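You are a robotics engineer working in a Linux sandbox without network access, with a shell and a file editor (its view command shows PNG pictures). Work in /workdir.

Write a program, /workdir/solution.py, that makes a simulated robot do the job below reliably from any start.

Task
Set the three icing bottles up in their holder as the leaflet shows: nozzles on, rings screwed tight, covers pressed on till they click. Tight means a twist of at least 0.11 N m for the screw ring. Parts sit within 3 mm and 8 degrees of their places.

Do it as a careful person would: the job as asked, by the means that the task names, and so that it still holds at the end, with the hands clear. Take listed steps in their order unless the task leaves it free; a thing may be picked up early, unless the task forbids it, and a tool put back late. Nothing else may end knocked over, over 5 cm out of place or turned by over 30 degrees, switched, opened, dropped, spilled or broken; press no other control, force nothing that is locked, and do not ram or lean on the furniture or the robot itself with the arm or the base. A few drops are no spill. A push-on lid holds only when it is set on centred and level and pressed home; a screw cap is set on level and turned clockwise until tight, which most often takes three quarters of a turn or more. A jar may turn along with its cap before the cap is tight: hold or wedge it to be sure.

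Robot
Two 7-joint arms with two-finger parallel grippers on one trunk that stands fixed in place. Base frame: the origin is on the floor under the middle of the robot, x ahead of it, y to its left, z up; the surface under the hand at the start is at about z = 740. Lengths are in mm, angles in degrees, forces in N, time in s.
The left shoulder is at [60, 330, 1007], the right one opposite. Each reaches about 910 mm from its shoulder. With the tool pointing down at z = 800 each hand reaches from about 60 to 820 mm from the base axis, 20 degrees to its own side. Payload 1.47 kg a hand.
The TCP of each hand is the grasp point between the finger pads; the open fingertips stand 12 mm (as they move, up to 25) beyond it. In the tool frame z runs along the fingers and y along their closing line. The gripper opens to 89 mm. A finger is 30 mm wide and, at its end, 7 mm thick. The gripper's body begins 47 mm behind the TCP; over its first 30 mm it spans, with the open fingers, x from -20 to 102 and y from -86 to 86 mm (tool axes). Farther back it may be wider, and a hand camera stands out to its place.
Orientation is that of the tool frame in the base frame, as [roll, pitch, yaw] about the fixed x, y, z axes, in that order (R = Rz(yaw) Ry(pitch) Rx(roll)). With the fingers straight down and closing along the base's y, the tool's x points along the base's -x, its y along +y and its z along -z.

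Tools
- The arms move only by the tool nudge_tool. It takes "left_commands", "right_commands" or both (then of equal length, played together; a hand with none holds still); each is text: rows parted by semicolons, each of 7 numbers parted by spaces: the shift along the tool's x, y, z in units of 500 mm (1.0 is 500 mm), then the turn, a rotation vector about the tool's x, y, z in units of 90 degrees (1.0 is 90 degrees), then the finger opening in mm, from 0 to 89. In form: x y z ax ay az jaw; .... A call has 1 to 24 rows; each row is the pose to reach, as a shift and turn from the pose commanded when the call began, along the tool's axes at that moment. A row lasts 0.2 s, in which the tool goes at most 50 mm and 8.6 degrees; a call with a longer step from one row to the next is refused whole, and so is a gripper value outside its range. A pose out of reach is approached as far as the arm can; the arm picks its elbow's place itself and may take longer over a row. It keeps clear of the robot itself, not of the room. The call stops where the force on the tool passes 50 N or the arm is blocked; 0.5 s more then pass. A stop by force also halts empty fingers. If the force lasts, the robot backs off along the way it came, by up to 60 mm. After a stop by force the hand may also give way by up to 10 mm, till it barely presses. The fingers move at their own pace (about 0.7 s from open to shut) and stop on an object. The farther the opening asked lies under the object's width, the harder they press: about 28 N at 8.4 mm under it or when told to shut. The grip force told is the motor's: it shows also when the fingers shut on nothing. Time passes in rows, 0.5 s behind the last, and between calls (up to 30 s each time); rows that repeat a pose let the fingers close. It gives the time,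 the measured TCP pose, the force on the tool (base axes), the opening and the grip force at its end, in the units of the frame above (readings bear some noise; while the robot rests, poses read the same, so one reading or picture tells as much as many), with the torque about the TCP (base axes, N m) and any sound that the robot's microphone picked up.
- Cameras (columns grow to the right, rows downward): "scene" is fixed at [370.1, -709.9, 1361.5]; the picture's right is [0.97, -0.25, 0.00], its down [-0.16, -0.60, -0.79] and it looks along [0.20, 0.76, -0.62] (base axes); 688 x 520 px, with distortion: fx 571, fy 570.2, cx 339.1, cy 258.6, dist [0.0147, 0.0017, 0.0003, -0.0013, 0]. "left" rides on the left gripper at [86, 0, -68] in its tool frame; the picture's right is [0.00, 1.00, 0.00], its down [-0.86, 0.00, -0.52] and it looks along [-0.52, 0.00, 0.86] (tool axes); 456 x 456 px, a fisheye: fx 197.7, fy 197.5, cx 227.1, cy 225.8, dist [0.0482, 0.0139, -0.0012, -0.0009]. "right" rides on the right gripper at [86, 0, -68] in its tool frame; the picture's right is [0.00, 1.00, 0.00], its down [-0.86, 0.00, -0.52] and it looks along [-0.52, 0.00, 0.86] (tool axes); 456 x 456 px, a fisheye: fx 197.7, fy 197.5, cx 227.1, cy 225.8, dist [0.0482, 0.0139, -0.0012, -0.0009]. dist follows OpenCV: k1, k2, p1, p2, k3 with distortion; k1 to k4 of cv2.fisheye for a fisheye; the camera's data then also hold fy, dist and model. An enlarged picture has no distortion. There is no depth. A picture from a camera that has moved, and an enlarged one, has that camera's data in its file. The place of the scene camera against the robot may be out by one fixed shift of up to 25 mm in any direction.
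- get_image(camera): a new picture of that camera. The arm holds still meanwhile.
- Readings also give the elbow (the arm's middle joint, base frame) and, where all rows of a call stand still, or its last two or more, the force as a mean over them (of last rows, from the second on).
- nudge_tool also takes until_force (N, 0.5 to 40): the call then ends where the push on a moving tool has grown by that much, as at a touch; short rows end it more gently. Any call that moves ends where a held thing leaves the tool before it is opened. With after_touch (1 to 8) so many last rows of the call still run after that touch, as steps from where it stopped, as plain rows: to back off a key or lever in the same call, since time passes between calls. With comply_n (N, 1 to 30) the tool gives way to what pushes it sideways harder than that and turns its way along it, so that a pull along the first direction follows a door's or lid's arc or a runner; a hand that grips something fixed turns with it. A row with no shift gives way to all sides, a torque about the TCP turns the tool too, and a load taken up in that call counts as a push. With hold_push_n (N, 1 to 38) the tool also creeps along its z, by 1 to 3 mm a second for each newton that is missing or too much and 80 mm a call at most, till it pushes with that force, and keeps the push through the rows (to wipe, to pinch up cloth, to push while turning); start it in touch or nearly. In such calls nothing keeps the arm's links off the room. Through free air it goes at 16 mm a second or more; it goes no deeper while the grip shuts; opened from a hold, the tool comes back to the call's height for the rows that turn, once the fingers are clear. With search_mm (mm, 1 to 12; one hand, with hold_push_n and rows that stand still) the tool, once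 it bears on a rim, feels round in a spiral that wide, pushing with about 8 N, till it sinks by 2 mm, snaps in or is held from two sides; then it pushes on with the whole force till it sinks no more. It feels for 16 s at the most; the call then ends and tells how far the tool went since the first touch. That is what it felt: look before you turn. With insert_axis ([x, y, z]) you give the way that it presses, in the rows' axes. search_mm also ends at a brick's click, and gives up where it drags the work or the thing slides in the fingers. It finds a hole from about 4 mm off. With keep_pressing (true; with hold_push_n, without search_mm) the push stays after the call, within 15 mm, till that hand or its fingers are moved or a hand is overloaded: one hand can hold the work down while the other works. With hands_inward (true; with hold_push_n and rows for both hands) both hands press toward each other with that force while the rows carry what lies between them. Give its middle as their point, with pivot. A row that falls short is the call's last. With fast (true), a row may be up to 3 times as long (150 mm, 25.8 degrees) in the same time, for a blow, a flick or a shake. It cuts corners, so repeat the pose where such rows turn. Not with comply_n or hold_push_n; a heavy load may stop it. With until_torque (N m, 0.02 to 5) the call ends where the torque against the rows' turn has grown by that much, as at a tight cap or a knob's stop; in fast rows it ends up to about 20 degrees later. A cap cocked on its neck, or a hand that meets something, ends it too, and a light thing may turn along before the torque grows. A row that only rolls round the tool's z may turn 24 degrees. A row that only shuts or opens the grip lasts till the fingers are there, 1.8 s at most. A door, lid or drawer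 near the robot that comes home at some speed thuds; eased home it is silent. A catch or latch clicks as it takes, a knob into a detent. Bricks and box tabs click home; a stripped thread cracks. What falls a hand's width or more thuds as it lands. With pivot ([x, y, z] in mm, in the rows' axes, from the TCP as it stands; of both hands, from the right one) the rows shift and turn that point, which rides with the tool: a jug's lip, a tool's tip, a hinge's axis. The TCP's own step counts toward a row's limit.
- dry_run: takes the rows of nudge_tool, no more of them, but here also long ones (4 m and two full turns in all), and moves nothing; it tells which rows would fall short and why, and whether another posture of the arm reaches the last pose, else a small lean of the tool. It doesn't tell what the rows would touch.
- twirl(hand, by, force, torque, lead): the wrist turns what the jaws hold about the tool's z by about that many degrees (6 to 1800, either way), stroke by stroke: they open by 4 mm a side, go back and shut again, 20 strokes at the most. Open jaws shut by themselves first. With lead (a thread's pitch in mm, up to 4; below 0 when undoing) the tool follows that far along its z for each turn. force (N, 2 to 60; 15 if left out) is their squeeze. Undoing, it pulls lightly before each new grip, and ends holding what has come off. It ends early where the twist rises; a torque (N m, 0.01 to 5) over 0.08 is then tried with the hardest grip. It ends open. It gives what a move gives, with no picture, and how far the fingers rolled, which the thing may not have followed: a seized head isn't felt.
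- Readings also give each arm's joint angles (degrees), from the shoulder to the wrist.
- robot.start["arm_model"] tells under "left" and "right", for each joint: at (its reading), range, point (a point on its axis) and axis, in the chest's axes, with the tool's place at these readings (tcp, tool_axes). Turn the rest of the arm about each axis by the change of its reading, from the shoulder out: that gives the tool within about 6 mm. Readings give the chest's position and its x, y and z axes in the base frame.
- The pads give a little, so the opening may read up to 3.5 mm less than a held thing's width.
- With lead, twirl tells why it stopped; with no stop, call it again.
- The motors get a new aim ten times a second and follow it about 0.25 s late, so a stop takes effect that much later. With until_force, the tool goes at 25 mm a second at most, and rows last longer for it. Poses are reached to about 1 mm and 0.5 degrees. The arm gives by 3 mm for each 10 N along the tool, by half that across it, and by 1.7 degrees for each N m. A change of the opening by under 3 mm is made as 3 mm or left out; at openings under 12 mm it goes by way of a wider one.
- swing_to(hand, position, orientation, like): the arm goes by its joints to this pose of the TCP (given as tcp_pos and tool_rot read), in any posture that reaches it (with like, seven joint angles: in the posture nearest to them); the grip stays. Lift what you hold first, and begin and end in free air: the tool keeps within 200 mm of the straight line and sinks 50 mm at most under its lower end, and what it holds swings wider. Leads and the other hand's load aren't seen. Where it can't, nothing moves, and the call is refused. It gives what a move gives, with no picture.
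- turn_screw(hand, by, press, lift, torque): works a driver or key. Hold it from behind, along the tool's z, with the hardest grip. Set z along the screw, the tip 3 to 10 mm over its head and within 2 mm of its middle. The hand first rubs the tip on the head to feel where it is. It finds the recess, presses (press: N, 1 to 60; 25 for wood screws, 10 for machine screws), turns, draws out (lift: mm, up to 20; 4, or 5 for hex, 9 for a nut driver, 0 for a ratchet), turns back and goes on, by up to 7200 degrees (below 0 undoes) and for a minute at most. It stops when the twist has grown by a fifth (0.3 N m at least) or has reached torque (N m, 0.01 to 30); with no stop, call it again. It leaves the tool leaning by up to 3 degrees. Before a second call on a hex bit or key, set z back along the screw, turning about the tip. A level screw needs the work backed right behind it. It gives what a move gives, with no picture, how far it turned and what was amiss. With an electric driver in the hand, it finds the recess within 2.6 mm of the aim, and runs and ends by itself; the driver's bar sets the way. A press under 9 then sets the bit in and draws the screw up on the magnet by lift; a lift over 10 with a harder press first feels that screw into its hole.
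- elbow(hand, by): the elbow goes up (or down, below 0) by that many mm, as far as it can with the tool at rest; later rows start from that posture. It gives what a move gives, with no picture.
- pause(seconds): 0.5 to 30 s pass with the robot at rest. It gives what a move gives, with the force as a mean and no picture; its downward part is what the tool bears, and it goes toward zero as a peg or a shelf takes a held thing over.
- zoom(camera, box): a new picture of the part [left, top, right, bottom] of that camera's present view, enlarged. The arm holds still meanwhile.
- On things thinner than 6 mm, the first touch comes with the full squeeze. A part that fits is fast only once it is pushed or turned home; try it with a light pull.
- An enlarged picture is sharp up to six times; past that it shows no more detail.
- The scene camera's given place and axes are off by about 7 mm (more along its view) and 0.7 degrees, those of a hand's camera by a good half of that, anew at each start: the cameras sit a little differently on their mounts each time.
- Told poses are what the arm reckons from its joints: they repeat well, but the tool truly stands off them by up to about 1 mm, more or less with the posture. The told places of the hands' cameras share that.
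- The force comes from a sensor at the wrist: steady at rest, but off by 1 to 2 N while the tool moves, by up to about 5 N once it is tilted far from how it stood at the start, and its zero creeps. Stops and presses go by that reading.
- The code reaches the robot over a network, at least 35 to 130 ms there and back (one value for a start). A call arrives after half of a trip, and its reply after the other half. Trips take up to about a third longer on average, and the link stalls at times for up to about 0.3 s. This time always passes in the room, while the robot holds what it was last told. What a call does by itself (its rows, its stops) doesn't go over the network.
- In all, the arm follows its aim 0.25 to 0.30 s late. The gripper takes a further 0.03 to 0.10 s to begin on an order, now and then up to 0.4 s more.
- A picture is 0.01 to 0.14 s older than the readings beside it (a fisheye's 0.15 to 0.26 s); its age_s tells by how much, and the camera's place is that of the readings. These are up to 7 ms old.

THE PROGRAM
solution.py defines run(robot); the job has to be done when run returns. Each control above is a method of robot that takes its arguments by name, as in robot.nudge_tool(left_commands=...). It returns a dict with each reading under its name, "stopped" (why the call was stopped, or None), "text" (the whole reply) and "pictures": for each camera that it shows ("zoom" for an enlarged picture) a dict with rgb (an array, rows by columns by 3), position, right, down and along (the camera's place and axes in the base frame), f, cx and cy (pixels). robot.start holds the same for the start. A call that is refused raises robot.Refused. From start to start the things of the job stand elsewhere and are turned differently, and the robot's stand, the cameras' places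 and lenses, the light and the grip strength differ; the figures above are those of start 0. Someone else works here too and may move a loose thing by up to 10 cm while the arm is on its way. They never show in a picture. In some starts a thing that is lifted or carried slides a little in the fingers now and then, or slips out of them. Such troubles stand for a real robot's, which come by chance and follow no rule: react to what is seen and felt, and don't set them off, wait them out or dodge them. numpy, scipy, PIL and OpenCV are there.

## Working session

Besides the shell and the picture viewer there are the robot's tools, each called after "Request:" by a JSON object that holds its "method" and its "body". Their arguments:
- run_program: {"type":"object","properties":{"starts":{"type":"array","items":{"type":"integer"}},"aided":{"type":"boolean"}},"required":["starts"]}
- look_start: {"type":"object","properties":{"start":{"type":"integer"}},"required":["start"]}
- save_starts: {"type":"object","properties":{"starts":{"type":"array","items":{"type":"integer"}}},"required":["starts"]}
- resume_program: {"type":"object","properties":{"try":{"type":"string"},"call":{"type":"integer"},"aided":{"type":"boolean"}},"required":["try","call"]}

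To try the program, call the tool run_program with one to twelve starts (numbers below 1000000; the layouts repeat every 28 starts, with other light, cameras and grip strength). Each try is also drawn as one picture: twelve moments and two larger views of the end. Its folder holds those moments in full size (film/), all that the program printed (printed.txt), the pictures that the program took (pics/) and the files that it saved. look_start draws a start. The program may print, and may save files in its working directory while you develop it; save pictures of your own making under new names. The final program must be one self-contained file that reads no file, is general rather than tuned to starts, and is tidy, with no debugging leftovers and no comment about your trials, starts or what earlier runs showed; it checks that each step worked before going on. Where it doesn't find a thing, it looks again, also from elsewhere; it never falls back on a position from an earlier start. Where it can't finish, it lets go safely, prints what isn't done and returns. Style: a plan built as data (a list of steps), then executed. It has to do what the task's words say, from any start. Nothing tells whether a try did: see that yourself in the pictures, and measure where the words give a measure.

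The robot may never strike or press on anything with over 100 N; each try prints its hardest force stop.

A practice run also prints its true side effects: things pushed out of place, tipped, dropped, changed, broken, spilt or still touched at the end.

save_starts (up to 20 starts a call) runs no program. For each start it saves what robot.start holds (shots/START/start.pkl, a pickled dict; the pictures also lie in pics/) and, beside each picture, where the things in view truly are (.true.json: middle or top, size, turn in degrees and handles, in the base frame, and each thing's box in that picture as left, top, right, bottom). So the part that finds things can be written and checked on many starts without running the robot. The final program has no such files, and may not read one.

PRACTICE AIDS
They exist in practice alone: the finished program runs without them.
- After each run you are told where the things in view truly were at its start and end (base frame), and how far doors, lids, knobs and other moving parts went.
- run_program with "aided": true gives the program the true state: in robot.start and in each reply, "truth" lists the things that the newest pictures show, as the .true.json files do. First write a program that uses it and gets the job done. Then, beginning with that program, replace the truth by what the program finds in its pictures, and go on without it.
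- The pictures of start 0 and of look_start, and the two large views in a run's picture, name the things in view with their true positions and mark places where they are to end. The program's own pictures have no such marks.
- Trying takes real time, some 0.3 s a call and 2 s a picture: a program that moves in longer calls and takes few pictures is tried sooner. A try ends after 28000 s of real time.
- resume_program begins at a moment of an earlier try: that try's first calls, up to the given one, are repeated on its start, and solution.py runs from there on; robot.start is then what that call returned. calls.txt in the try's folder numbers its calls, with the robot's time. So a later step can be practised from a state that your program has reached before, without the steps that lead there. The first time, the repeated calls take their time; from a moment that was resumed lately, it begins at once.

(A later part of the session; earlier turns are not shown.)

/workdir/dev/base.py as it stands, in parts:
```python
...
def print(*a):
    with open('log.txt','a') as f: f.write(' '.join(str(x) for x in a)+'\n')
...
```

View /tmp/e.png

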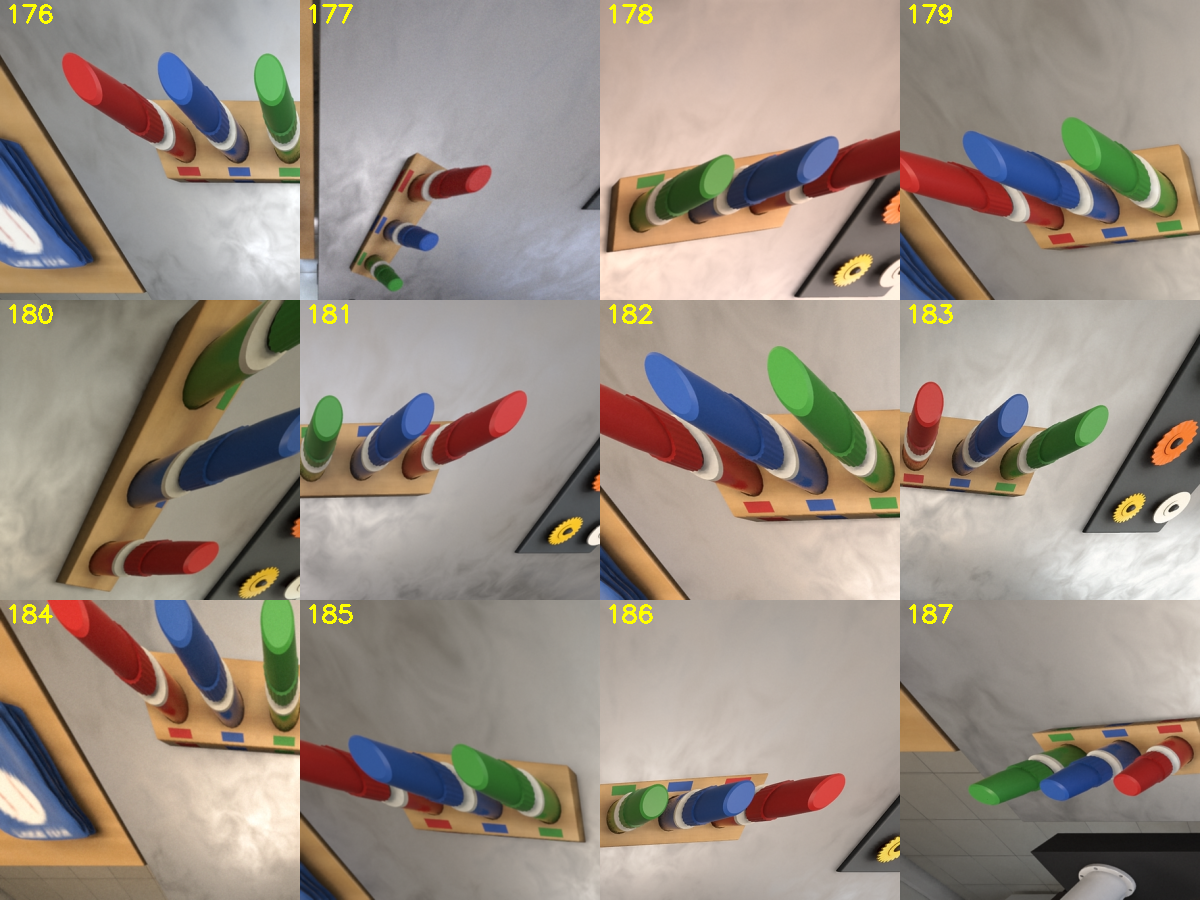

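View /tmp/m.png

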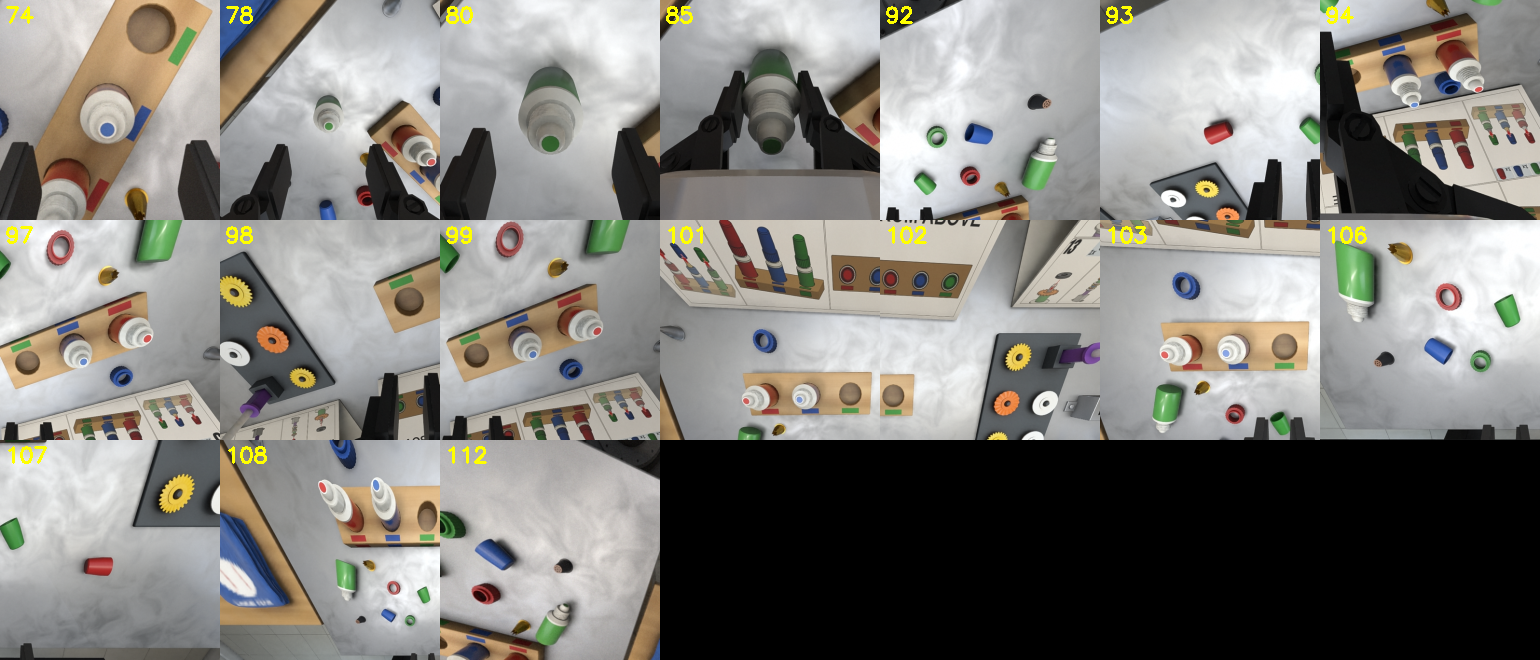

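Request:
{"method": "run_program", "body": {"starts": [188,189,190,191,192,193,194,195,196,197,198,199], "aided": false}}

```text
start 188: the program ran to its end; ended at 1020 s after 649 calls; force stops 0; side effects: none; picture: runs/041_start188/film.png
truly, at the start (base frame, mm): bottle holder middle [614.0, -48.0, 755.0], turned -86.0 degrees; icing bottle middle [631.0, 152.0, 791.0], turned -79.0 degrees; round nozzle middle [558.0, 204.0, 758.0], turned 143.0 degrees; icing bottle middle [440.0, 217.0, 791.0], turned -81.0 degrees; star nozzle middle [518.0, -38.0, 759.0], turned 110.0 degrees; icing bottle middle [737.0, 138.0, 791.0], turned 70.0 degrees; grass nozzle middle [408.0, 99.0, 756.0], turned 125.0 degrees; screw ring middle [475.0, -220.0, 753.0], turned 81.0 degrees; nozzle cover middle [458.0, -95.0, 756.0], turned -141.0 degrees; screw ring middle [735.0, 53.0, 753.0], turned 94.0 degrees; nozzle cover middle [321.0, -126.0, 756.0], turned 101.0 degrees; screw ring middle [410.0, -23.0, 753.0], turned -81.0 degrees; nozzle cover middle [477.0, 58.0, 756.0], turned 18.0 degrees; folded blue t-shirt middle [538.0, 420.0, 771.0], turned -89.0 degrees; stitch wheel middle [518.0, -378.0, 763.0], turned -90.0 degrees; folded blue t-shirt middle [548.0, 424.0, 750.0], turned -91.0 degrees
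truly, at the end (base frame, mm): bottle holder middle [612.0, -48.0, 755.0], turned -87.0 degrees; icing bottle middle [608.0, 36.0, 797.0], turned 78.0 degrees; round nozzle middle [608.0, 36.0, 856.0], turned 13.0 degrees; icing bottle middle [611.0, -48.0, 797.0], turned 155.0 degrees; star nozzle middle [612.0, -48.0, 857.0], turned -106.0 degrees; icing bottle middle [617.0, -133.0, 797.0], turned -160.0 degrees; grass nozzle middle [617.0, -133.0, 854.0], turned 15.0 degrees; screw ring middle [608.0, 36.0, 836.0], turned -78.0 degrees; nozzle cover middle [608.0, 36.0, 864.0], turned 153.0 degrees; screw ring middle [611.0, -48.0, 836.0], turned -75.0 degrees; nozzle cover middle [611.0, -48.0, 864.0], turned -162.0 degrees; screw ring middle [617.0, -133.0, 836.0], turned 79.0 degrees; nozzle cover middle [617.0, -133.0, 864.0], turned -160.0 degrees; edge wheel middle [518.0, -462.0, 763.0], turned -90.0 degrees; folded blue t-shirt middle [538.0, 420.0, 771.0], turned -89.0 degrees; stitch wheel middle [518.0, -378.0, 763.0], turned -90.0 degrees
mount red bottle: the red bottle is not in the fingers as it should be
mount red bottle: the fingers met something over the red bottle
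mount red bottle: the fingers met something over the red bottle
All done.

start 189: the program ran to its end; ended at 749 s after 454 calls; force stops 0; side effects: none; picture: runs/041_start189/film.png
truly, at the start (base frame, mm): bottle holder middle [403.0, 26.0, 755.0], turned 165.0 degrees; icing bottle middle [411.0, 185.0, 791.0], turned -33.0 degrees; round nozzle middle [498.0, 225.0, 758.0], turned 31.0 degrees; icing bottle middle [569.0, 248.0, 791.0], turned -151.0 degrees; star nozzle middle [661.0, 164.0, 759.0], turned 15.0 degrees; icing bottle middle [659.0, 23.0, 791.0], turned 97.0 degrees; grass nozzle middle [666.0, 330.0, 756.0], turned -88.0 degrees; screw ring middle [426.0, -165.0, 753.0], turned 7.0 degrees; nozzle cover middle [674.0, 102.0, 756.0], turned 79.0 degrees; screw ring middle [586.0, -53.0, 753.0], turned -161.0 degrees; nozzle cover middle [656.0, -113.0, 756.0], turned 157.0 degrees; screw ring middle [526.0, -185.0, 753.0], turned 16.0 degrees; nozzle cover middle [586.0, 71.0, 756.0], turned 118.0 degrees; stitch wheel middle [518.0, -278.0, 763.0], turned -90.0 degrees; wavy wheel middle [608.0, -278.0, 763.0], turned -90.0 degrees; edge wheel middle [518.0, -362.0, 763.0], turned -90.0 degrees
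truly, at the end (base frame, mm): bottle holder middle [403.0, 30.0, 755.0], turned 165.0 degrees; icing bottle middle [484.0, 8.0, 797.0], turned 101.0 degrees; round nozzle middle [484.0, 8.0, 856.0], turned 166.0 degrees; icing bottle middle [404.0, 29.0, 797.0], turned -15.0 degrees; star nozzle middle [404.0, 29.0, 857.0], turned -87.0 degrees; icing bottle middle [320.0, 51.0, 797.0], turned -10.0 degrees; grass nozzle middle [320.0, 51.0, 854.0], turned -164.0 degrees; screw ring middle [484.0, 8.0, 836.0], turned 82.0 degrees; nozzle cover middle [484.0, 8.0, 864.0], turned 94.0 degrees; screw ring middle [404.0, 29.0, 836.0], turned 50.0 degrees; nozzle cover middle [404.0, 29.0, 864.0], turned -87.0 degrees; screw ring middle [320.0, 51.0, 836.0], turned 164.0 degrees; nozzle cover middle [320.0, 51.0, 864.0], turned -158.0 degrees; folded blue t-shirt middle [538.0, 521.0, 771.0], turned -89.0 degrees; folded blue t-shirt middle [548.0, 525.0, 750.0], turned -91.0 degrees; edge wheel middle [518.0, -362.0, 763.0], turned -90.0 degrees
All done.

start 190: the program ran to its end; ended at 747 s after 489 calls; force stops 0; side effects: none; picture: runs/041_start190/film.png
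truly, at the start (base frame, mm): bottle holder middle [659.0, -17.0, 755.0], turned -92.0 degrees; icing bottle middle [525.0, 262.0, 791.0], turned -76.0 degrees; round nozzle middle [496.0, 99.0, 758.0], turned -139.0 degrees; icing bottle middle [749.0, 199.0, 791.0], turned 88.0 degrees; star nozzle middle [755.0, -41.0, 759.0], turned -5.0 degrees; icing bottle middle [572.0, 32.0, 791.0], turned 175.0 degrees; grass nozzle middle [450.0, 190.0, 756.0], turned 82.0 degrees; screw ring middle [365.0, -112.0, 753.0], turned -101.0 degrees; nozzle cover middle [747.0, -243.0, 756.0], turned -46.0 degrees; screw ring middle [774.0, 45.0, 753.0], turned -128.0 degrees; nozzle cover middle [578.0, -207.0, 756.0], turned 77.0 degrees; screw ring middle [436.0, 4.0, 753.0], turned -20.0 degrees; nozzle cover middle [510.0, -114.0, 756.0], turned -88.0 degrees; stitch wheel middle [568.0, -328.0, 763.0], turned -90.0 degrees; folded blue t-shirt middle [588.0, 471.0, 771.0], turned -89.0 degrees
truly, at the end (base frame, mm): bottle holder middle [661.0, -17.0, 755.0], turned -92.0 degrees; icing bottle middle [664.0, 68.0, 797.0], turned -140.0 degrees; round nozzle middle [664.0, 68.0, 856.0], turned 69.0 degrees; icing bottle middle [661.0, -17.0, 797.0], turned -97.0 degrees; icing bottle middle [659.0, -102.0, 797.0], turned 54.0 degrees; grass nozzle middle [659.0, -102.0, 854.0], turned -83.0 degrees; screw ring middle [664.0, 68.0, 836.0], turned 121.0 degrees; nozzle cover middle [664.0, 68.0, 864.0], turned 161.0 degrees; screw ring middle [661.0, -17.0, 836.0], turned 92.0 degrees; nozzle cover middle [661.0, -17.0, 864.0], turned 156.0 degrees; screw ring middle [659.0, -102.0, 836.0], turned -171.0 degrees; nozzle cover middle [659.0, -102.0, 864.0], turned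 -175.0 degrees; folded blue t-shirt middle [588.0, 471.0, 771.0], turned -89.0 degrees; edge wheel middle [568.0, -412.0, 763.0], turned -90.0 degrees; folded blue t-shirt middle [598.0, 475.0, 750.0], turned -91.0 degrees; stitch wheel middle [568.0, -328.0, 763.0], turned -90.0 degrees
All done.

start 191: the program ran to its end; ended at 1005 s after 636 calls; force stops 0; side effects: none; picture: runs/041_start191/film.png
truly, at the start (base frame, mm): bottle holder middle [598.0, 65.0, 755.0], turned -90.0 degrees; icing bottle middle [534.0, 275.0, 791.0], turned 149.0 degrees; round nozzle middle [636.0, 275.0, 758.0], turned 170.0 degrees; icing bottle middle [691.0, 141.0, 791.0], turned -74.0 degrees; star nozzle middle [482.0, 200.0, 759.0], turned 117.0 degrees; icing bottle middle [415.0, 57.0, 791.0], turned 123.0 degrees; grass nozzle middle [481.0, 2.0, 756.0], turned 154.0 degrees; screw ring middle [422.0, -155.0, 753.0], turned -156.0 degrees; nozzle cover middle [369.0, -46.0, 756.0], turned 84.0 degrees; screw ring middle [609.0, -147.0, 753.0], turned -153.0 degrees; nozzle cover middle [480.0, -83.0, 756.0], turned 84.0 degrees; screw ring middle [699.0, -67.0, 753.0], turned -80.0 degrees; nozzle cover middle [698.0, -2.0, 756.0], turned -6.0 degrees; stitch wheel middle [518.0, -278.0, 763.0], turned -90.0 degrees; edge wheel middle [518.0, -362.0, 763.0], turned -90.0 degrees; wavy wheel middle [608.0, -278.0, 763.0], turned -90.0 degrees
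truly, at the end (base frame, mm): bottle holder middle [599.0, 65.0, 755.0], turned -90.0 degrees; icing bottle middle [599.0, 150.0, 797.0], turned -26.0 degrees; round nozzle middle [599.0, 150.0, 856.0], turned 55.0 degrees; icing bottle middle [599.0, 66.0, 797.0], turned 114.0 degrees; star nozzle middle [599.0, 66.0, 857.0], turned -99.0 degrees; icing bottle middle [599.0, -20.0, 797.0], turned -44.0 degrees; grass nozzle middle [599.0, -20.0, 854.0], turned -43.0 degrees; screw ring middle [599.0, 150.0, 836.0], turned -122.0 degrees; nozzle cover middle [599.0, 150.0, 864.0], turned -51.0 degrees; screw ring middle [599.0, 66.0, 836.0], turned 61.0 degrees; nozzle cover middle [599.0, 66.0, 864.0], turned 177.0 degrees; screw ring middle [599.0, -20.0, 836.0], turned 83.0 degrees; nozzle cover middle [599.0, -20.0, 864.0], turned 93.0 degrees; folded blue t-shirt middle [538.0, 521.0, 771.0], turned -89.0 degrees; folded blue t-shirt middle [548.0, 525.0, 750.0], turned -91.0 degrees; short dowel straw middle [500.0, -759.0, 789.0], turned 90.0 degrees
truly, parts that move: light switch rocker turns from -7 (shut) to 7 (open) degrees: 7 at the start, 7 to 7 on the way, 7 at the end
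mount blue ring: the blue ring is not in the fingers as it should be
mount red cover: the red cover is not in the fingers as it should be
All done.

start 192: the program ran to its end; ended at 769 s after 477 calls; force stops 0; side effects: none; picture: runs/041_start192/film.png
truly, at the start (base frame, mm): bottle holder middle [595.0, -23.0, 755.0], turned -88.0 degrees; icing bottle middle [698.0, 94.0, 791.0], turned 62.0 degrees; round nozzle middle [374.0, 190.0, 758.0], turned -78.0 degrees; icing bottle middle [545.0, 163.0, 791.0], turned -106.0 degrees; star nozzle middle [711.0, -23.0, 759.0], turned 128.0 degrees; icing bottle middle [494.0, -32.0, 791.0], turned -176.0 degrees; grass nozzle middle [460.0, 172.0, 756.0], turned 66.0 degrees; screw ring middle [371.0, -68.0, 753.0], turned 102.0 degrees; nozzle cover middle [740.0, -101.0, 756.0], turned 88.0 degrees; screw ring middle [671.0, -217.0, 753.0], turned -56.0 degrees; nozzle cover middle [687.0, -128.0, 756.0], turned 95.0 degrees; screw ring middle [571.0, -215.0, 753.0], turned -170.0 degrees; nozzle cover middle [302.0, -124.0, 756.0], turned 1.0 degrees; stitch wheel middle [518.0, -378.0, 763.0], turned -90.0 degrees; wavy wheel middle [608.0, -378.0, 763.0], turned -90.0 degrees; folded blue t-shirt middle [538.0, 420.0, 771.0], turned -89.0 degrees
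truly, at the end (base frame, mm): bottle holder middle [595.0, -23.0, 755.0], turned -88.0 degrees; icing bottle middle [592.0, 62.0, 797.0], turned -122.0 degrees; round nozzle middle [592.0, 61.0, 856.0], turned 155.0 degrees; icing bottle middle [595.0, -24.0, 797.0], turned 22.0 degrees; icing bottle middle [600.0, -108.0, 797.0], turned 135.0 degrees; grass nozzle middle [600.0, -108.0, 854.0], turned -14.0 degrees; screw ring middle [592.0, 62.0, 836.0], turned -22.0 degrees; nozzle cover middle [592.0, 62.0, 864.0], turned 147.0 degrees; screw ring middle [595.0, -24.0, 836.0], turned 102.0 degrees; nozzle cover middle [595.0, -24.0, 864.0], turned 173.0 degrees; screw ring middle [600.0, -108.0, 836.0], turned 20.0 degrees; nozzle cover middle [600.0, -108.0, 864.0], turned -155.0 degrees; edge wheel middle [518.0, -462.0, 763.0], turned -90.0 degrees; folded blue t-shirt middle [538.0, 420.0, 771.0], turned -89.0 degrees; stitch wheel middle [518.0, -378.0, 763.0], turned -90.0 degrees; folded blue t-shirt middle [548.0, 424.0, 750.0], turned -91.0 degrees
All done.

start 193: the program ran to its end; ended at 765 s after 510 calls; force stops 0; side effects: none; picture: runs/041_start193/film.png
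truly, at the start (base frame, mm): bottle holder middle [588.0, 9.0, 755.0], turned -86.0 degrees; icing bottle middle [601.0, 190.0, 791.0], turned 119.0 degrees; round nozzle middle [532.0, -190.0, 758.0], turned -176.0 degrees; icing bottle middle [521.0, 194.0, 791.0], turned 101.0 degrees; star nozzle middle [486.0, 52.0, 759.0], turned 113.0 degrees; icing bottle middle [752.0, 240.0, 791.0], turned -15.0 degrees; grass nozzle middle [385.0, 31.0, 756.0], turned -36.0 degrees; screw ring middle [637.0, -227.0, 753.0], turned 16.0 degrees; nozzle cover middle [396.0, -153.0, 756.0], turned -77.0 degrees; screw ring middle [681.0, 74.0, 753.0], turned -119.0 degrees; nozzle cover middle [679.0, 5.0, 756.0], turned -100.0 degrees; screw ring middle [327.0, -232.0, 753.0], turned 103.0 degrees; nozzle cover middle [483.0, -52.0, 756.0], turned -73.0 degrees; folded blue t-shirt middle [538.0, 471.0, 771.0], turned -89.0 degrees; stitch wheel middle [518.0, -328.0, 763.0], turned -90.0 degrees; folded blue t-shirt middle [548.0, 475.0, 750.0], turned -91.0 degrees
truly, at the end (base frame, mm): bottle holder middle [589.0, 9.0, 755.0], turned -87.0 degrees; icing bottle middle [583.0, 93.0, 797.0], turned -106.0 degrees; round nozzle middle [584.0, 93.0, 856.0], turned -8.0 degrees; icing bottle middle [589.0, 8.0, 797.0], turned -88.0 degrees; star nozzle middle [589.0, 8.0, 857.0], turned -28.0 degrees; icing bottle middle [595.0, -76.0, 797.0], turned 144.0 degrees; grass nozzle middle [595.0, -75.0, 854.0], turned -161.0 degrees; screw ring middle [583.0, 93.0, 836.0], turned 168.0 degrees; nozzle cover middle [583.0, 93.0, 864.0], turned 171.0 degrees; screw ring middle [589.0, 8.0, 836.0], turned -9.0 degrees; nozzle cover middle [589.0, 8.0, 864.0], turned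 169.0 degrees; screw ring middle [595.0, -76.0, 836.0], turned -23.0 degrees; nozzle cover middle [595.0, -76.0, 864.0], turned -154.0 degrees; folded blue t-shirt middle [538.0, 471.0, 771.0], turned -89.0 degrees; edge wheel middle [518.0, -412.0, 763.0], turned -90.0 degrees; folded blue t-shirt middle [548.0, 475.0, 750.0], turned -91.0 degrees
truly, parts that move: light switch rocker turns from -7 (shut) to 7 (open) degrees: 7 at the start, 7 to 7 on the way, 7 at the end
mount blue cover: the fingers met something over the blue cover
All done.

start 194: the program ran to its end; ended at 1033 s after 746 calls; force stops 0; side effects: none; picture: runs/041_start194/film.png
truly, at the start (base frame, mm): bottle holder middle [737.0, 89.0, 755.0], turned 5.0 degrees; icing bottle middle [616.0, 306.0, 791.0], turned 87.0 degrees; round nozzle middle [812.0, 286.0, 758.0], turned 129.0 degrees; icing bottle middle [530.0, 205.0, 791.0], turned -171.0 degrees; star nozzle middle [619.0, 217.0, 759.0], turned -55.0 degrees; icing bottle middle [522.0, 132.0, 791.0], turned 150.0 degrees; grass nozzle middle [557.0, 335.0, 756.0], turned -118.0 degrees; screw ring middle [757.0, 205.0, 753.0], turned 19.0 degrees; nozzle cover middle [546.0, 27.0, 756.0], turned -33.0 degrees; screw ring middle [468.0, 1.0, 753.0], turned -155.0 degrees; nozzle cover middle [751.0, -158.0, 756.0], turned 96.0 degrees; screw ring middle [601.0, -77.0, 753.0], turned -16.0 degrees; nozzle cover middle [495.0, -160.0, 756.0], turned 99.0 degrees; stitch wheel middle [618.0, -278.0, 763.0], turned -90.0 degrees
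truly, at the end (base frame, mm): bottle holder middle [734.0, 88.0, 755.0], turned 4.0 degrees; icing bottle middle [650.0, 82.0, 797.0], turned -22.0 degrees; round nozzle middle [650.0, 82.0, 856.0], turned -23.0 degrees; icing bottle middle [735.0, 89.0, 797.0], turned 112.0 degrees; star nozzle middle [735.0, 89.0, 857.0], turned -178.0 degrees; icing bottle middle [818.0, 94.0, 797.0], turned 35.0 degrees; grass nozzle middle [818.0, 95.0, 854.0], turned 18.0 degrees; screw ring middle [650.0, 82.0, 836.0], turned -90.0 degrees; nozzle cover middle [650.0, 82.0, 864.0], turned 153.0 degrees; screw ring middle [735.0, 89.0, 836.0], turned 53.0 degrees; nozzle cover middle [735.0, 89.0, 864.0], turned -92.0 degrees; screw ring middle [818.0, 94.0, 836.0], turned -147.0 degrees; nozzle cover middle [818.0, 94.0, 864.0], turned 108.0 degrees; folded blue t-shirt middle [638.0, 520.0, 771.0], turned -89.0 degrees
All done.

start 195: the program ran to its end; ended at 740 s after 488 calls; force stops 0; side effects: none; picture: runs/041_start195/film.png
truly, at the start (base frame, mm): bottle holder middle [531.0, 14.0, 755.0], turned 154.0 degrees; icing bottle middle [576.0, 171.0, 791.0], turned 112.0 degrees; round nozzle middle [700.0, 141.0, 758.0], turned 85.0 degrees; icing bottle middle [407.0, 186.0, 791.0], turned -138.0 degrees; star nozzle middle [645.0, 194.0, 759.0], turned 150.0 degrees; icing bottle middle [724.0, 243.0, 791.0], turned 116.0 degrees; grass nozzle middle [740.0, 74.0, 756.0], turned -135.0 degrees; screw ring middle [702.0, -89.0, 753.0], turned 104.0 degrees; nozzle cover middle [739.0, -185.0, 756.0], turned -19.0 degrees; screw ring middle [535.0, -168.0, 753.0], turned 147.0 degrees; nozzle cover middle [515.0, -242.0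, 756.0], turned -116.0 degrees; screw ring middle [772.0, -104.0, 753.0], turned 20.0 degrees; nozzle cover middle [631.0, -200.0, 756.0], turned -6.0 degrees; stitch wheel middle [568.0, -328.0, 763.0], turned -90.0 degrees; folded blue t-shirt middle [588.0, 471.0, 771.0], turned -89.0 degrees
truly, at the end (base frame, mm): bottle holder middle [529.0, 16.0, 755.0], turned 154.0 degrees; icing bottle middle [604.0, -23.0, 797.0], turned -93.0 degrees; round nozzle middle [604.0, -23.0, 856.0], turned -75.0 degrees; icing bottle middle [529.0, 15.0, 797.0], turned 66.0 degrees; star nozzle middle [529.0, 15.0, 857.0], turned 71.0 degrees; icing bottle middle [452.0, 53.0, 797.0], turned -21.0 degrees; grass nozzle middle [453.0, 53.0, 854.0], turned 73.0 degrees; screw ring middle [604.0, -23.0, 836.0], turned -86.0 degrees; nozzle cover middle [604.0, -23.0, 864.0], turned -52.0 degrees; screw ring middle [529.0, 15.0, 836.0], turned -69.0 degrees; nozzle cover middle [529.0, 15.0, 864.0], turned -101.0 degrees; screw ring middle [452.0, 53.0, 836.0], turned -103.0 degrees; nozzle cover middle [452.0, 53.0, 864.0], turned 159.0 degrees; folded blue t-shirt middle [588.0, 471.0, 771.0], turned -89.0 degrees; edge wheel middle [568.0, -412.0, 763.0], turned -90.0 degrees; folded blue t-shirt middle [598.0, 475.0, 750.0], turned -91.0 degrees
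mount blue star: the star nozzle is not where it was
All done.

start 196: the program ran to its end; ended at 710 s after 446 calls; force stops 0; side effects: none; picture: runs/041_start196/film.png
truly, at the start (base frame, mm): bottle holder middle [583.0, -33.0, 755.0], turned -77.0 degrees; icing bottle middle [702.0, -19.0, 791.0], turned 134.0 degrees; round nozzle middle [406.0, -76.0, 758.0], turned -54.0 degrees; icing bottle middle [716.0, 154.0, 791.0], turned 59.0 degrees; star nozzle middle [470.0, 100.0, 759.0], turned -79.0 degrees; icing bottle middle [359.0, 27.0, 791.0], turned 150.0 degrees; grass nozzle middle [517.0, 227.0, 756.0], turned 128.0 degrees; screw ring middle [418.0, -331.0, 753.0], turned -176.0 degrees; nozzle cover middle [680.0, -254.0, 756.0], turned -167.0 degrees; screw ring middle [591.0, -225.0, 753.0], turned 128.0 degrees; nozzle cover middle [707.0, -172.0, 756.0], turned 127.0 degrees; screw ring middle [430.0, -216.0, 753.0], turned 11.0 degrees; nozzle cover middle [456.0, -135.0, 756.0], turned 103.0 degrees; folded blue t-shirt middle [538.0, 421.0, 771.0], turned -89.0 degrees; folded blue t-shirt middle [548.0, 425.0, 750.0], turned -91.0 degrees; stitch wheel middle [518.0, -378.0, 763.0], turned -90.0 degrees
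truly, at the end (base frame, mm): bottle holder middle [583.0, -33.0, 755.0], turned -77.0 degrees; icing bottle middle [564.0, 49.0, 797.0], turned -40.0 degrees; round nozzle middle [565.0, 48.0, 856.0], turned 124.0 degrees; icing bottle middle [582.0, -33.0, 797.0], turned -160.0 degrees; star nozzle middle [583.0, -33.0, 857.0], turned 152.0 degrees; icing bottle middle [602.0, -116.0, 797.0], turned -143.0 degrees; grass nozzle middle [602.0, -116.0, 854.0], turned -47.0 degrees; screw ring middle [564.0, 49.0, 836.0], turned -19.0 degrees; nozzle cover middle [564.0, 49.0, 864.0], turned 144.0 degrees; screw ring middle [582.0, -33.0, 836.0], turned 89.0 degrees; nozzle cover middle [582.0, -33.0, 864.0], turned 175.0 degrees; screw ring middle [602.0, -116.0, 836.0], turned -164.0 degrees; nozzle cover middle [602.0, -116.0, 864.0], turned -168.0 degrees; edge wheel middle [518.0, -462.0, 763.0], turned -90.0 degrees; folded blue t-shirt middle [538.0, 421.0, 771.0], turned -89.0 degrees; stitch wheel middle [518.0, -378.0, 763.0], turned -90.0 degrees
truly, parts that move: light switch rocker turns from -7 (shut) to 7 (open) degrees: 7 at the start, 7 to 7 on the way, 7 at the end
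All done.

start 197: the program ran to its end; ended at 715 s after 472 calls; force stops 0; side effects: none; picture: runs/041_start197/film.png
truly, at the start (base frame, mm): bottle holder middle [648.0, -85.0, 755.0], turned -90.0 degrees; icing bottle middle [353.0, 107.0, 791.0], turned 120.0 degrees; round nozzle middle [471.0, 150.0, 758.0], turned -74.0 degrees; icing bottle middle [566.0, 88.0, 791.0], turned 111.0 degrees; star nozzle middle [775.0, -10.0, 759.0], turned 76.0 degrees; icing bottle middle [764.0, 117.0, 791.0], turned 53.0 degrees; grass nozzle middle [661.0, -310.0, 756.0], turned 64.0 degrees; screw ring middle [521.0, -126.0, 753.0], turned -102.0 degrees; nozzle cover middle [466.0, -279.0, 756.0], turned 154.0 degrees; screw ring middle [496.0, -211.0, 753.0], turned 84.0 degrees; nozzle cover middle [479.0, 59.0, 756.0], turned -154.0 degrees; screw ring middle [768.0, -69.0, 753.0], turned -102.0 degrees; nozzle cover middle [558.0, -233.0, 756.0], turned 69.0 degrees; stitch wheel middle [568.0, -428.0, 763.0], turned -90.0 degrees; wavy wheel middle [658.0, -428.0, 763.0], turned -90.0 degrees; edge wheel middle [568.0, -512.0, 763.0], turned -90.0 degrees
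truly, at the end (base frame, mm): bottle holder middle [649.0, -86.0, 755.0], turned -90.0 degrees; icing bottle middle [650.0, -1.0, 797.0], turned -95.0 degrees; round nozzle middle [650.0, -1.0, 856.0], turned -171.0 degrees; icing bottle middle [650.0, -86.0, 797.0], turned 47.0 degrees; star nozzle middle [651.0, -86.0, 857.0], turned -91.0 degrees; icing bottle middle [650.0, -171.0, 797.0], turned -117.0 degrees; grass nozzle middle [649.0, -172.0, 854.0], turned -122.0 degrees; screw ring middle [650.0, -1.0, 836.0], turned 87.0 degrees; nozzle cover middle [650.0, -1.0, 864.0], turned 150.0 degrees; screw ring middle [650.0, -86.0, 836.0], turned 35.0 degrees; nozzle cover middle [650.0, -86.0, 864.0], turned -143.0 degrees; screw ring middle [650.0, -171.0, 836.0], turned 119.0 degrees; nozzle cover middle [650.0, -171.0, 864.0], turned 165.0 degrees; edge wheel middle [568.0, -512.0, 763.0], turned -90.0 degrees; stitch wheel middle [568.0, -428.0, 763.0], turned -90.0 degrees; folded blue t-shirt middle [588.0, 370.0, 771.0], turned -89.0 degrees
All done.

start 198: the program ran to its end; ended at 775 s after 498 calls; force stops 0; side effects: none; picture: runs/041_start198/film.png
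truly, at the start (base frame, mm): bottle holder middle [607.0, 10.0, 755.0], turned -89.0 degrees; icing bottle middle [691.0, 41.0, 791.0], turned 84.0 degrees; round nozzle middle [422.0, 203.0, 758.0], turned -37.0 degrees; icing bottle middle [730.0, 272.0, 791.0], turned -16.0 degrees; star nozzle middle [700.0, 188.0, 759.0], turned -66.0 degrees; icing bottle middle [510.0, 193.0, 791.0], turned -31.0 degrees; grass nozzle middle [612.0, 227.0, 756.0], turned -58.0 degrees; screw ring middle [496.0, -239.0, 753.0], turned -87.0 degrees; nozzle cover middle [495.0, -120.0, 756.0], turned 19.0 degrees; screw ring middle [468.0, 41.0, 753.0], turned 149.0 degrees; nozzle cover middle [708.0, -82.0, 756.0], turned -116.0 degrees; screw ring middle [409.0, -111.0, 753.0], turned -90.0 degrees; nozzle cover middle [702.0, -209.0, 756.0], turned 158.0 degrees; folded blue t-shirt middle [538.0, 470.0, 771.0], turned -89.0 degrees; folded blue t-shirt middle [548.0, 474.0, 750.0], turned -91.0 degrees; stitch wheel middle [518.0, -328.0, 763.0], turned -90.0 degrees
truly, at the end (base frame, mm): bottle holder middle [607.0, 10.0, 755.0], turned -89.0 degrees; icing bottle middle [605.0, 95.0, 797.0], turned -68.0 degrees; round nozzle middle [605.0, 95.0, 856.0], turned -145.0 degrees; icing bottle middle [608.0, 9.0, 797.0], turned 81.0 degrees; star nozzle middle [608.0, 9.0, 857.0], turned 109.0 degrees; icing bottle middle [608.0, -75.0, 797.0], turned 160.0 degrees; grass nozzle middle [608.0, -75.0, 854.0], turned 148.0 degrees; screw ring middle [605.0, 95.0, 836.0], turned 122.0 degrees; nozzle cover middle [605.0, 95.0, 864.0], turned -172.0 degrees; screw ring middle [608.0, 9.0, 836.0], turned -53.0 degrees; nozzle cover middle [608.0, 9.0, 864.0], turned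 162.0 degrees; screw ring middle [608.0, -75.0, 836.0], turned -152.0 degrees; nozzle cover middle [608.0, -75.0, 864.0], turned 167.0 degrees; folded blue t-shirt middle [538.0, 470.0, 771.0], turned -89.0 degrees; edge wheel middle [518.0, -412.0, 763.0], turned -90.0 degrees; folded blue t-shirt middle [548.0, 474.0, 750.0], turned -91.0 degrees
mount blue star: the star nozzle is not where it was
All done.

start 199: the program ran to its end; ended at 716 s after 485 calls; force stops 0; side effects: none; picture: runs/041_start199/film.png
truly, at the start (base frame, mm): bottle holder middle [593.0, -41.0, 755.0], turned -94.0 degrees; icing bottle middle [689.0, 213.0, 791.0], turned 19.0 degrees; round nozzle middle [489.0, 25.0, 758.0], turned -41.0 degrees; icing bottle middle [407.0, 160.0, 791.0], turned 35.0 degrees; star nozzle middle [732.0, 120.0, 759.0], turned 113.0 degrees; icing bottle middle [496.0, 175.0, 791.0], turned -34.0 degrees; grass nozzle middle [578.0, 135.0, 756.0], turned 172.0 degrees; screw ring middle [718.0, -19.0, 753.0], turned -26.0 degrees; nozzle cover middle [725.0, -100.0, 756.0], turned -67.0 degrees; screw ring middle [562.0, -217.0, 753.0], turned -54.0 degrees; nozzle cover middle [480.0, -129.0, 756.0], turned 129.0 degrees; screw ring middle [428.0, 78.0, 753.0], turned -179.0 degrees; nozzle cover middle [376.0, -92.0, 756.0], turned -19.0 degrees; folded blue t-shirt middle [538.0, 420.0, 771.0], turned -89.0 degrees; folded blue t-shirt middle [548.0, 424.0, 750.0], turned -91.0 degrees; stitch wheel middle [518.0, -378.0, 763.0], turned -90.0 degrees
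truly, at the end (base frame, mm): bottle holder middle [594.0, -41.0, 755.0], turned -94.0 degrees; icing bottle middle [600.0, 43.0, 797.0], turned -105.0 degrees; round nozzle middle [600.0, 43.0, 856.0], turned -165.0 degrees; icing bottle middle [594.0, -40.0, 797.0], turned -88.0 degrees; star nozzle middle [594.0, -41.0, 857.0], turned -55.0 degrees; icing bottle middle [588.0, -126.0, 797.0], turned 169.0 degrees; grass nozzle middle [588.0, -126.0, 854.0], turned 58.0 degrees; screw ring middle [600.0, 43.0, 836.0], turned -135.0 degrees; nozzle cover middle [600.0, 43.0, 864.0], turned 127.0 degrees; screw ring middle [594.0, -40.0, 836.0], turned 139.0 degrees; nozzle cover middle [594.0, -40.0, 864.0], turned -176.0 degrees; screw ring middle [588.0, -126.0, 836.0], turned 8.0 degrees; nozzle cover middle [588.0, -126.0, 864.0], turned -167.0 degrees; edge wheel middle [518.0, -462.0, 763.0], turned -90.0 degrees; folded blue t-shirt middle [538.0, 420.0, 771.0], turned -89.0 degrees; stitch wheel middle [518.0, -378.0, 763.0], turned -90.0 degrees
truly, parts that move: light switch rocker turns from -7 (shut) to 7 (open) degrees: 7 at the start, 7 to 7 on the way, 7 at the end
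mount blue cover: the green cover is not where it was
All done.
```

```bash
cd /workdir && python3 - <<'EOF'
import glob,cv2,numpy as np,re
def pics(s): return sorted((int(re.findall(r'(\d+)_zoom',f)[0]),f) for f in glob.glob(f'runs/041_start{s}/pics/*zoom.png'))
def tile(s,n,f,z=200):
    im=cv2.resize(cv2.imread(f),(z,z),interpolation=cv2.INTER_AREA); cv2.putText(im,f'{s}:{n}',(4,16),0,0.5,(0,255,255),2); return im
rows=[]
for s in (190,192):
    p=pics(s)[-24-14:-24-6]; rows.append(np.hstack([tile(s,*x) for x in p]))
t=[tile(s,*pics(s)[-1]) for s in range(188,200)]; t+=[t[0]*0]*4
rows+=[np.hstack(t[:8]),np.hstack(t[8:])]
cv2.imwrite('/tmp/e.png',np.vstack(rows))
rows=[]
p=pics(188); print([n for n,_ in p][20:120])
p=pics(193); print([n for n,_ in p][-70:])
EOF
```

```text
[49, 50, 53, 54, 55, 57, 58, 59, 62, 63, 64, 68, 69, 70, 72, 73, 74, 77, 78, 79, 81, 82, 83, 87, 89, 95, 96, 97, 100, 101, 102, 104, 105, 106, 108, 109, 110, 114, 115, 116, 118, 119, 120, 123, 124, 125, 127, 128, 129, 133, 135, 141, 142, 143, 145, 146, 147, 149, 150, 151, 153, 154, 155, 159, 160, 161, 163, 164, 165, 167, 168, 169, 172, 173, 174, 178, 180, 189, 190, 191, 193, 194, 195, 197, 198, 199, 201, 202, 203, 207, 208, 209, 211, 212, 213, 215, 216, 217, 219, 220]
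[347, 351, 356, 361, 403, 417, 419, 423, 427, 437, 439, 441, 446, 447, 448, 450, 451, 452, 454, 455, 456, 458, 459, 460, 463, 464, 466, 468, 469, 470, 472, 473, 474, 476, 477, 478, 481, 483, 487, 492, 500, 503, 505, 509, 515, 524, 526, 527, 528, 530, 531, 532, 534, 535, 536, 538, 539, 540, 543, 544, 545, 547, 548, 549, 552, 553, 554, 556, 557, 558]
```

View /tmp/e.png

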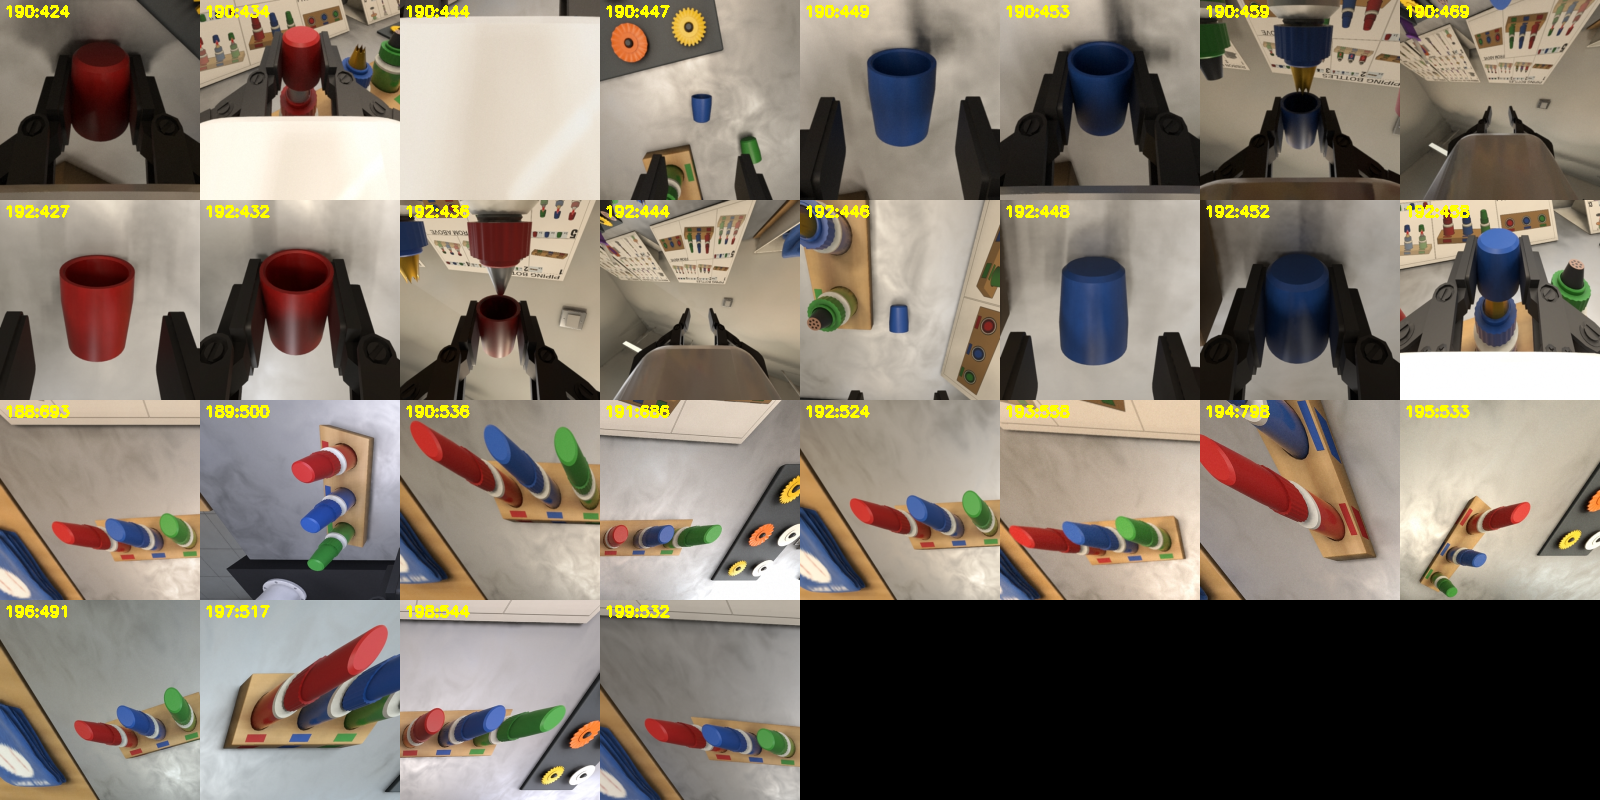

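```bash
cd /workdir && python3 - <<'EOF'
import glob,cv2,numpy as np,re
def tile(s,n,z=260):
    im=cv2.resize(cv2.imread(f'runs/041_start{s}/pics/{n:03d}_zoom.png'),(z,z),interpolation=cv2.INTER_AREA); cv2.putText(im,f'{s}:{n}',(4,16),0,0.5,(0,255,255),2); return im
t=[tile(188,n) for n in (87,89,133,135,178,180)]+[tile(193,n) for n in (439,441,446,481,483,487)]
cv2.imwrite('/tmp/e.png',np.vstack([np.hstack(t[:6]),np.hstack(t[6:])]))
EOF
cmp solution.py runs/041_start188/solution.py && echo "solution.py is the file that was run"
```

```text
solution.py is the file that was run
```

View /tmp/e.png

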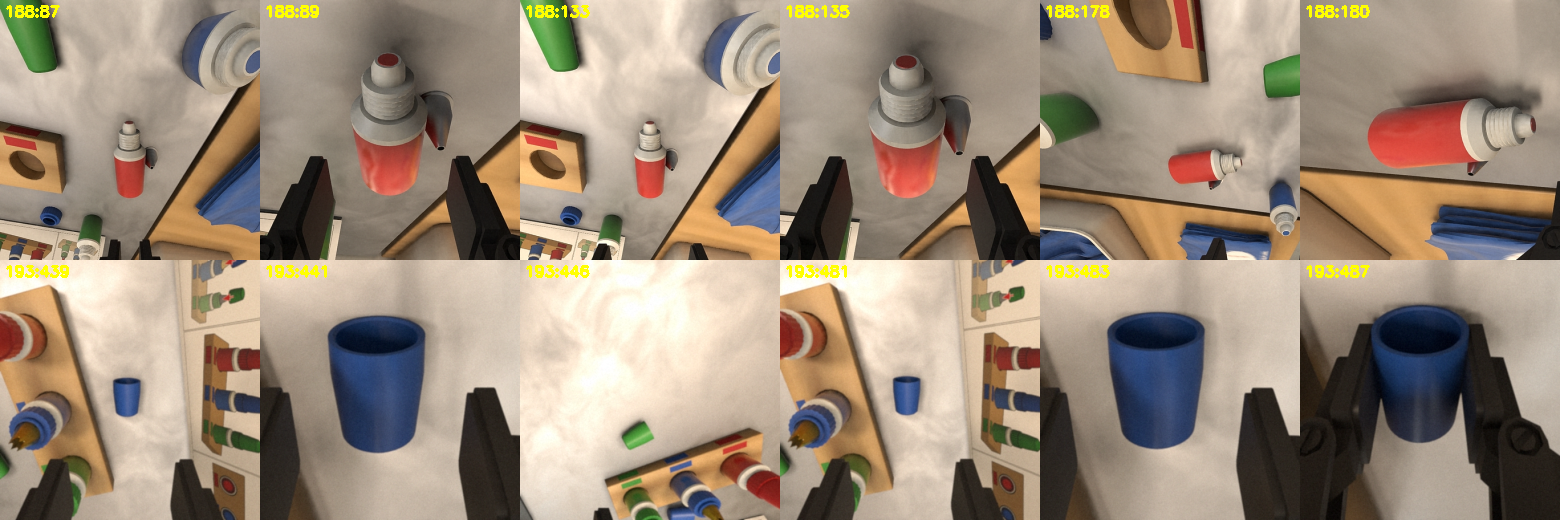

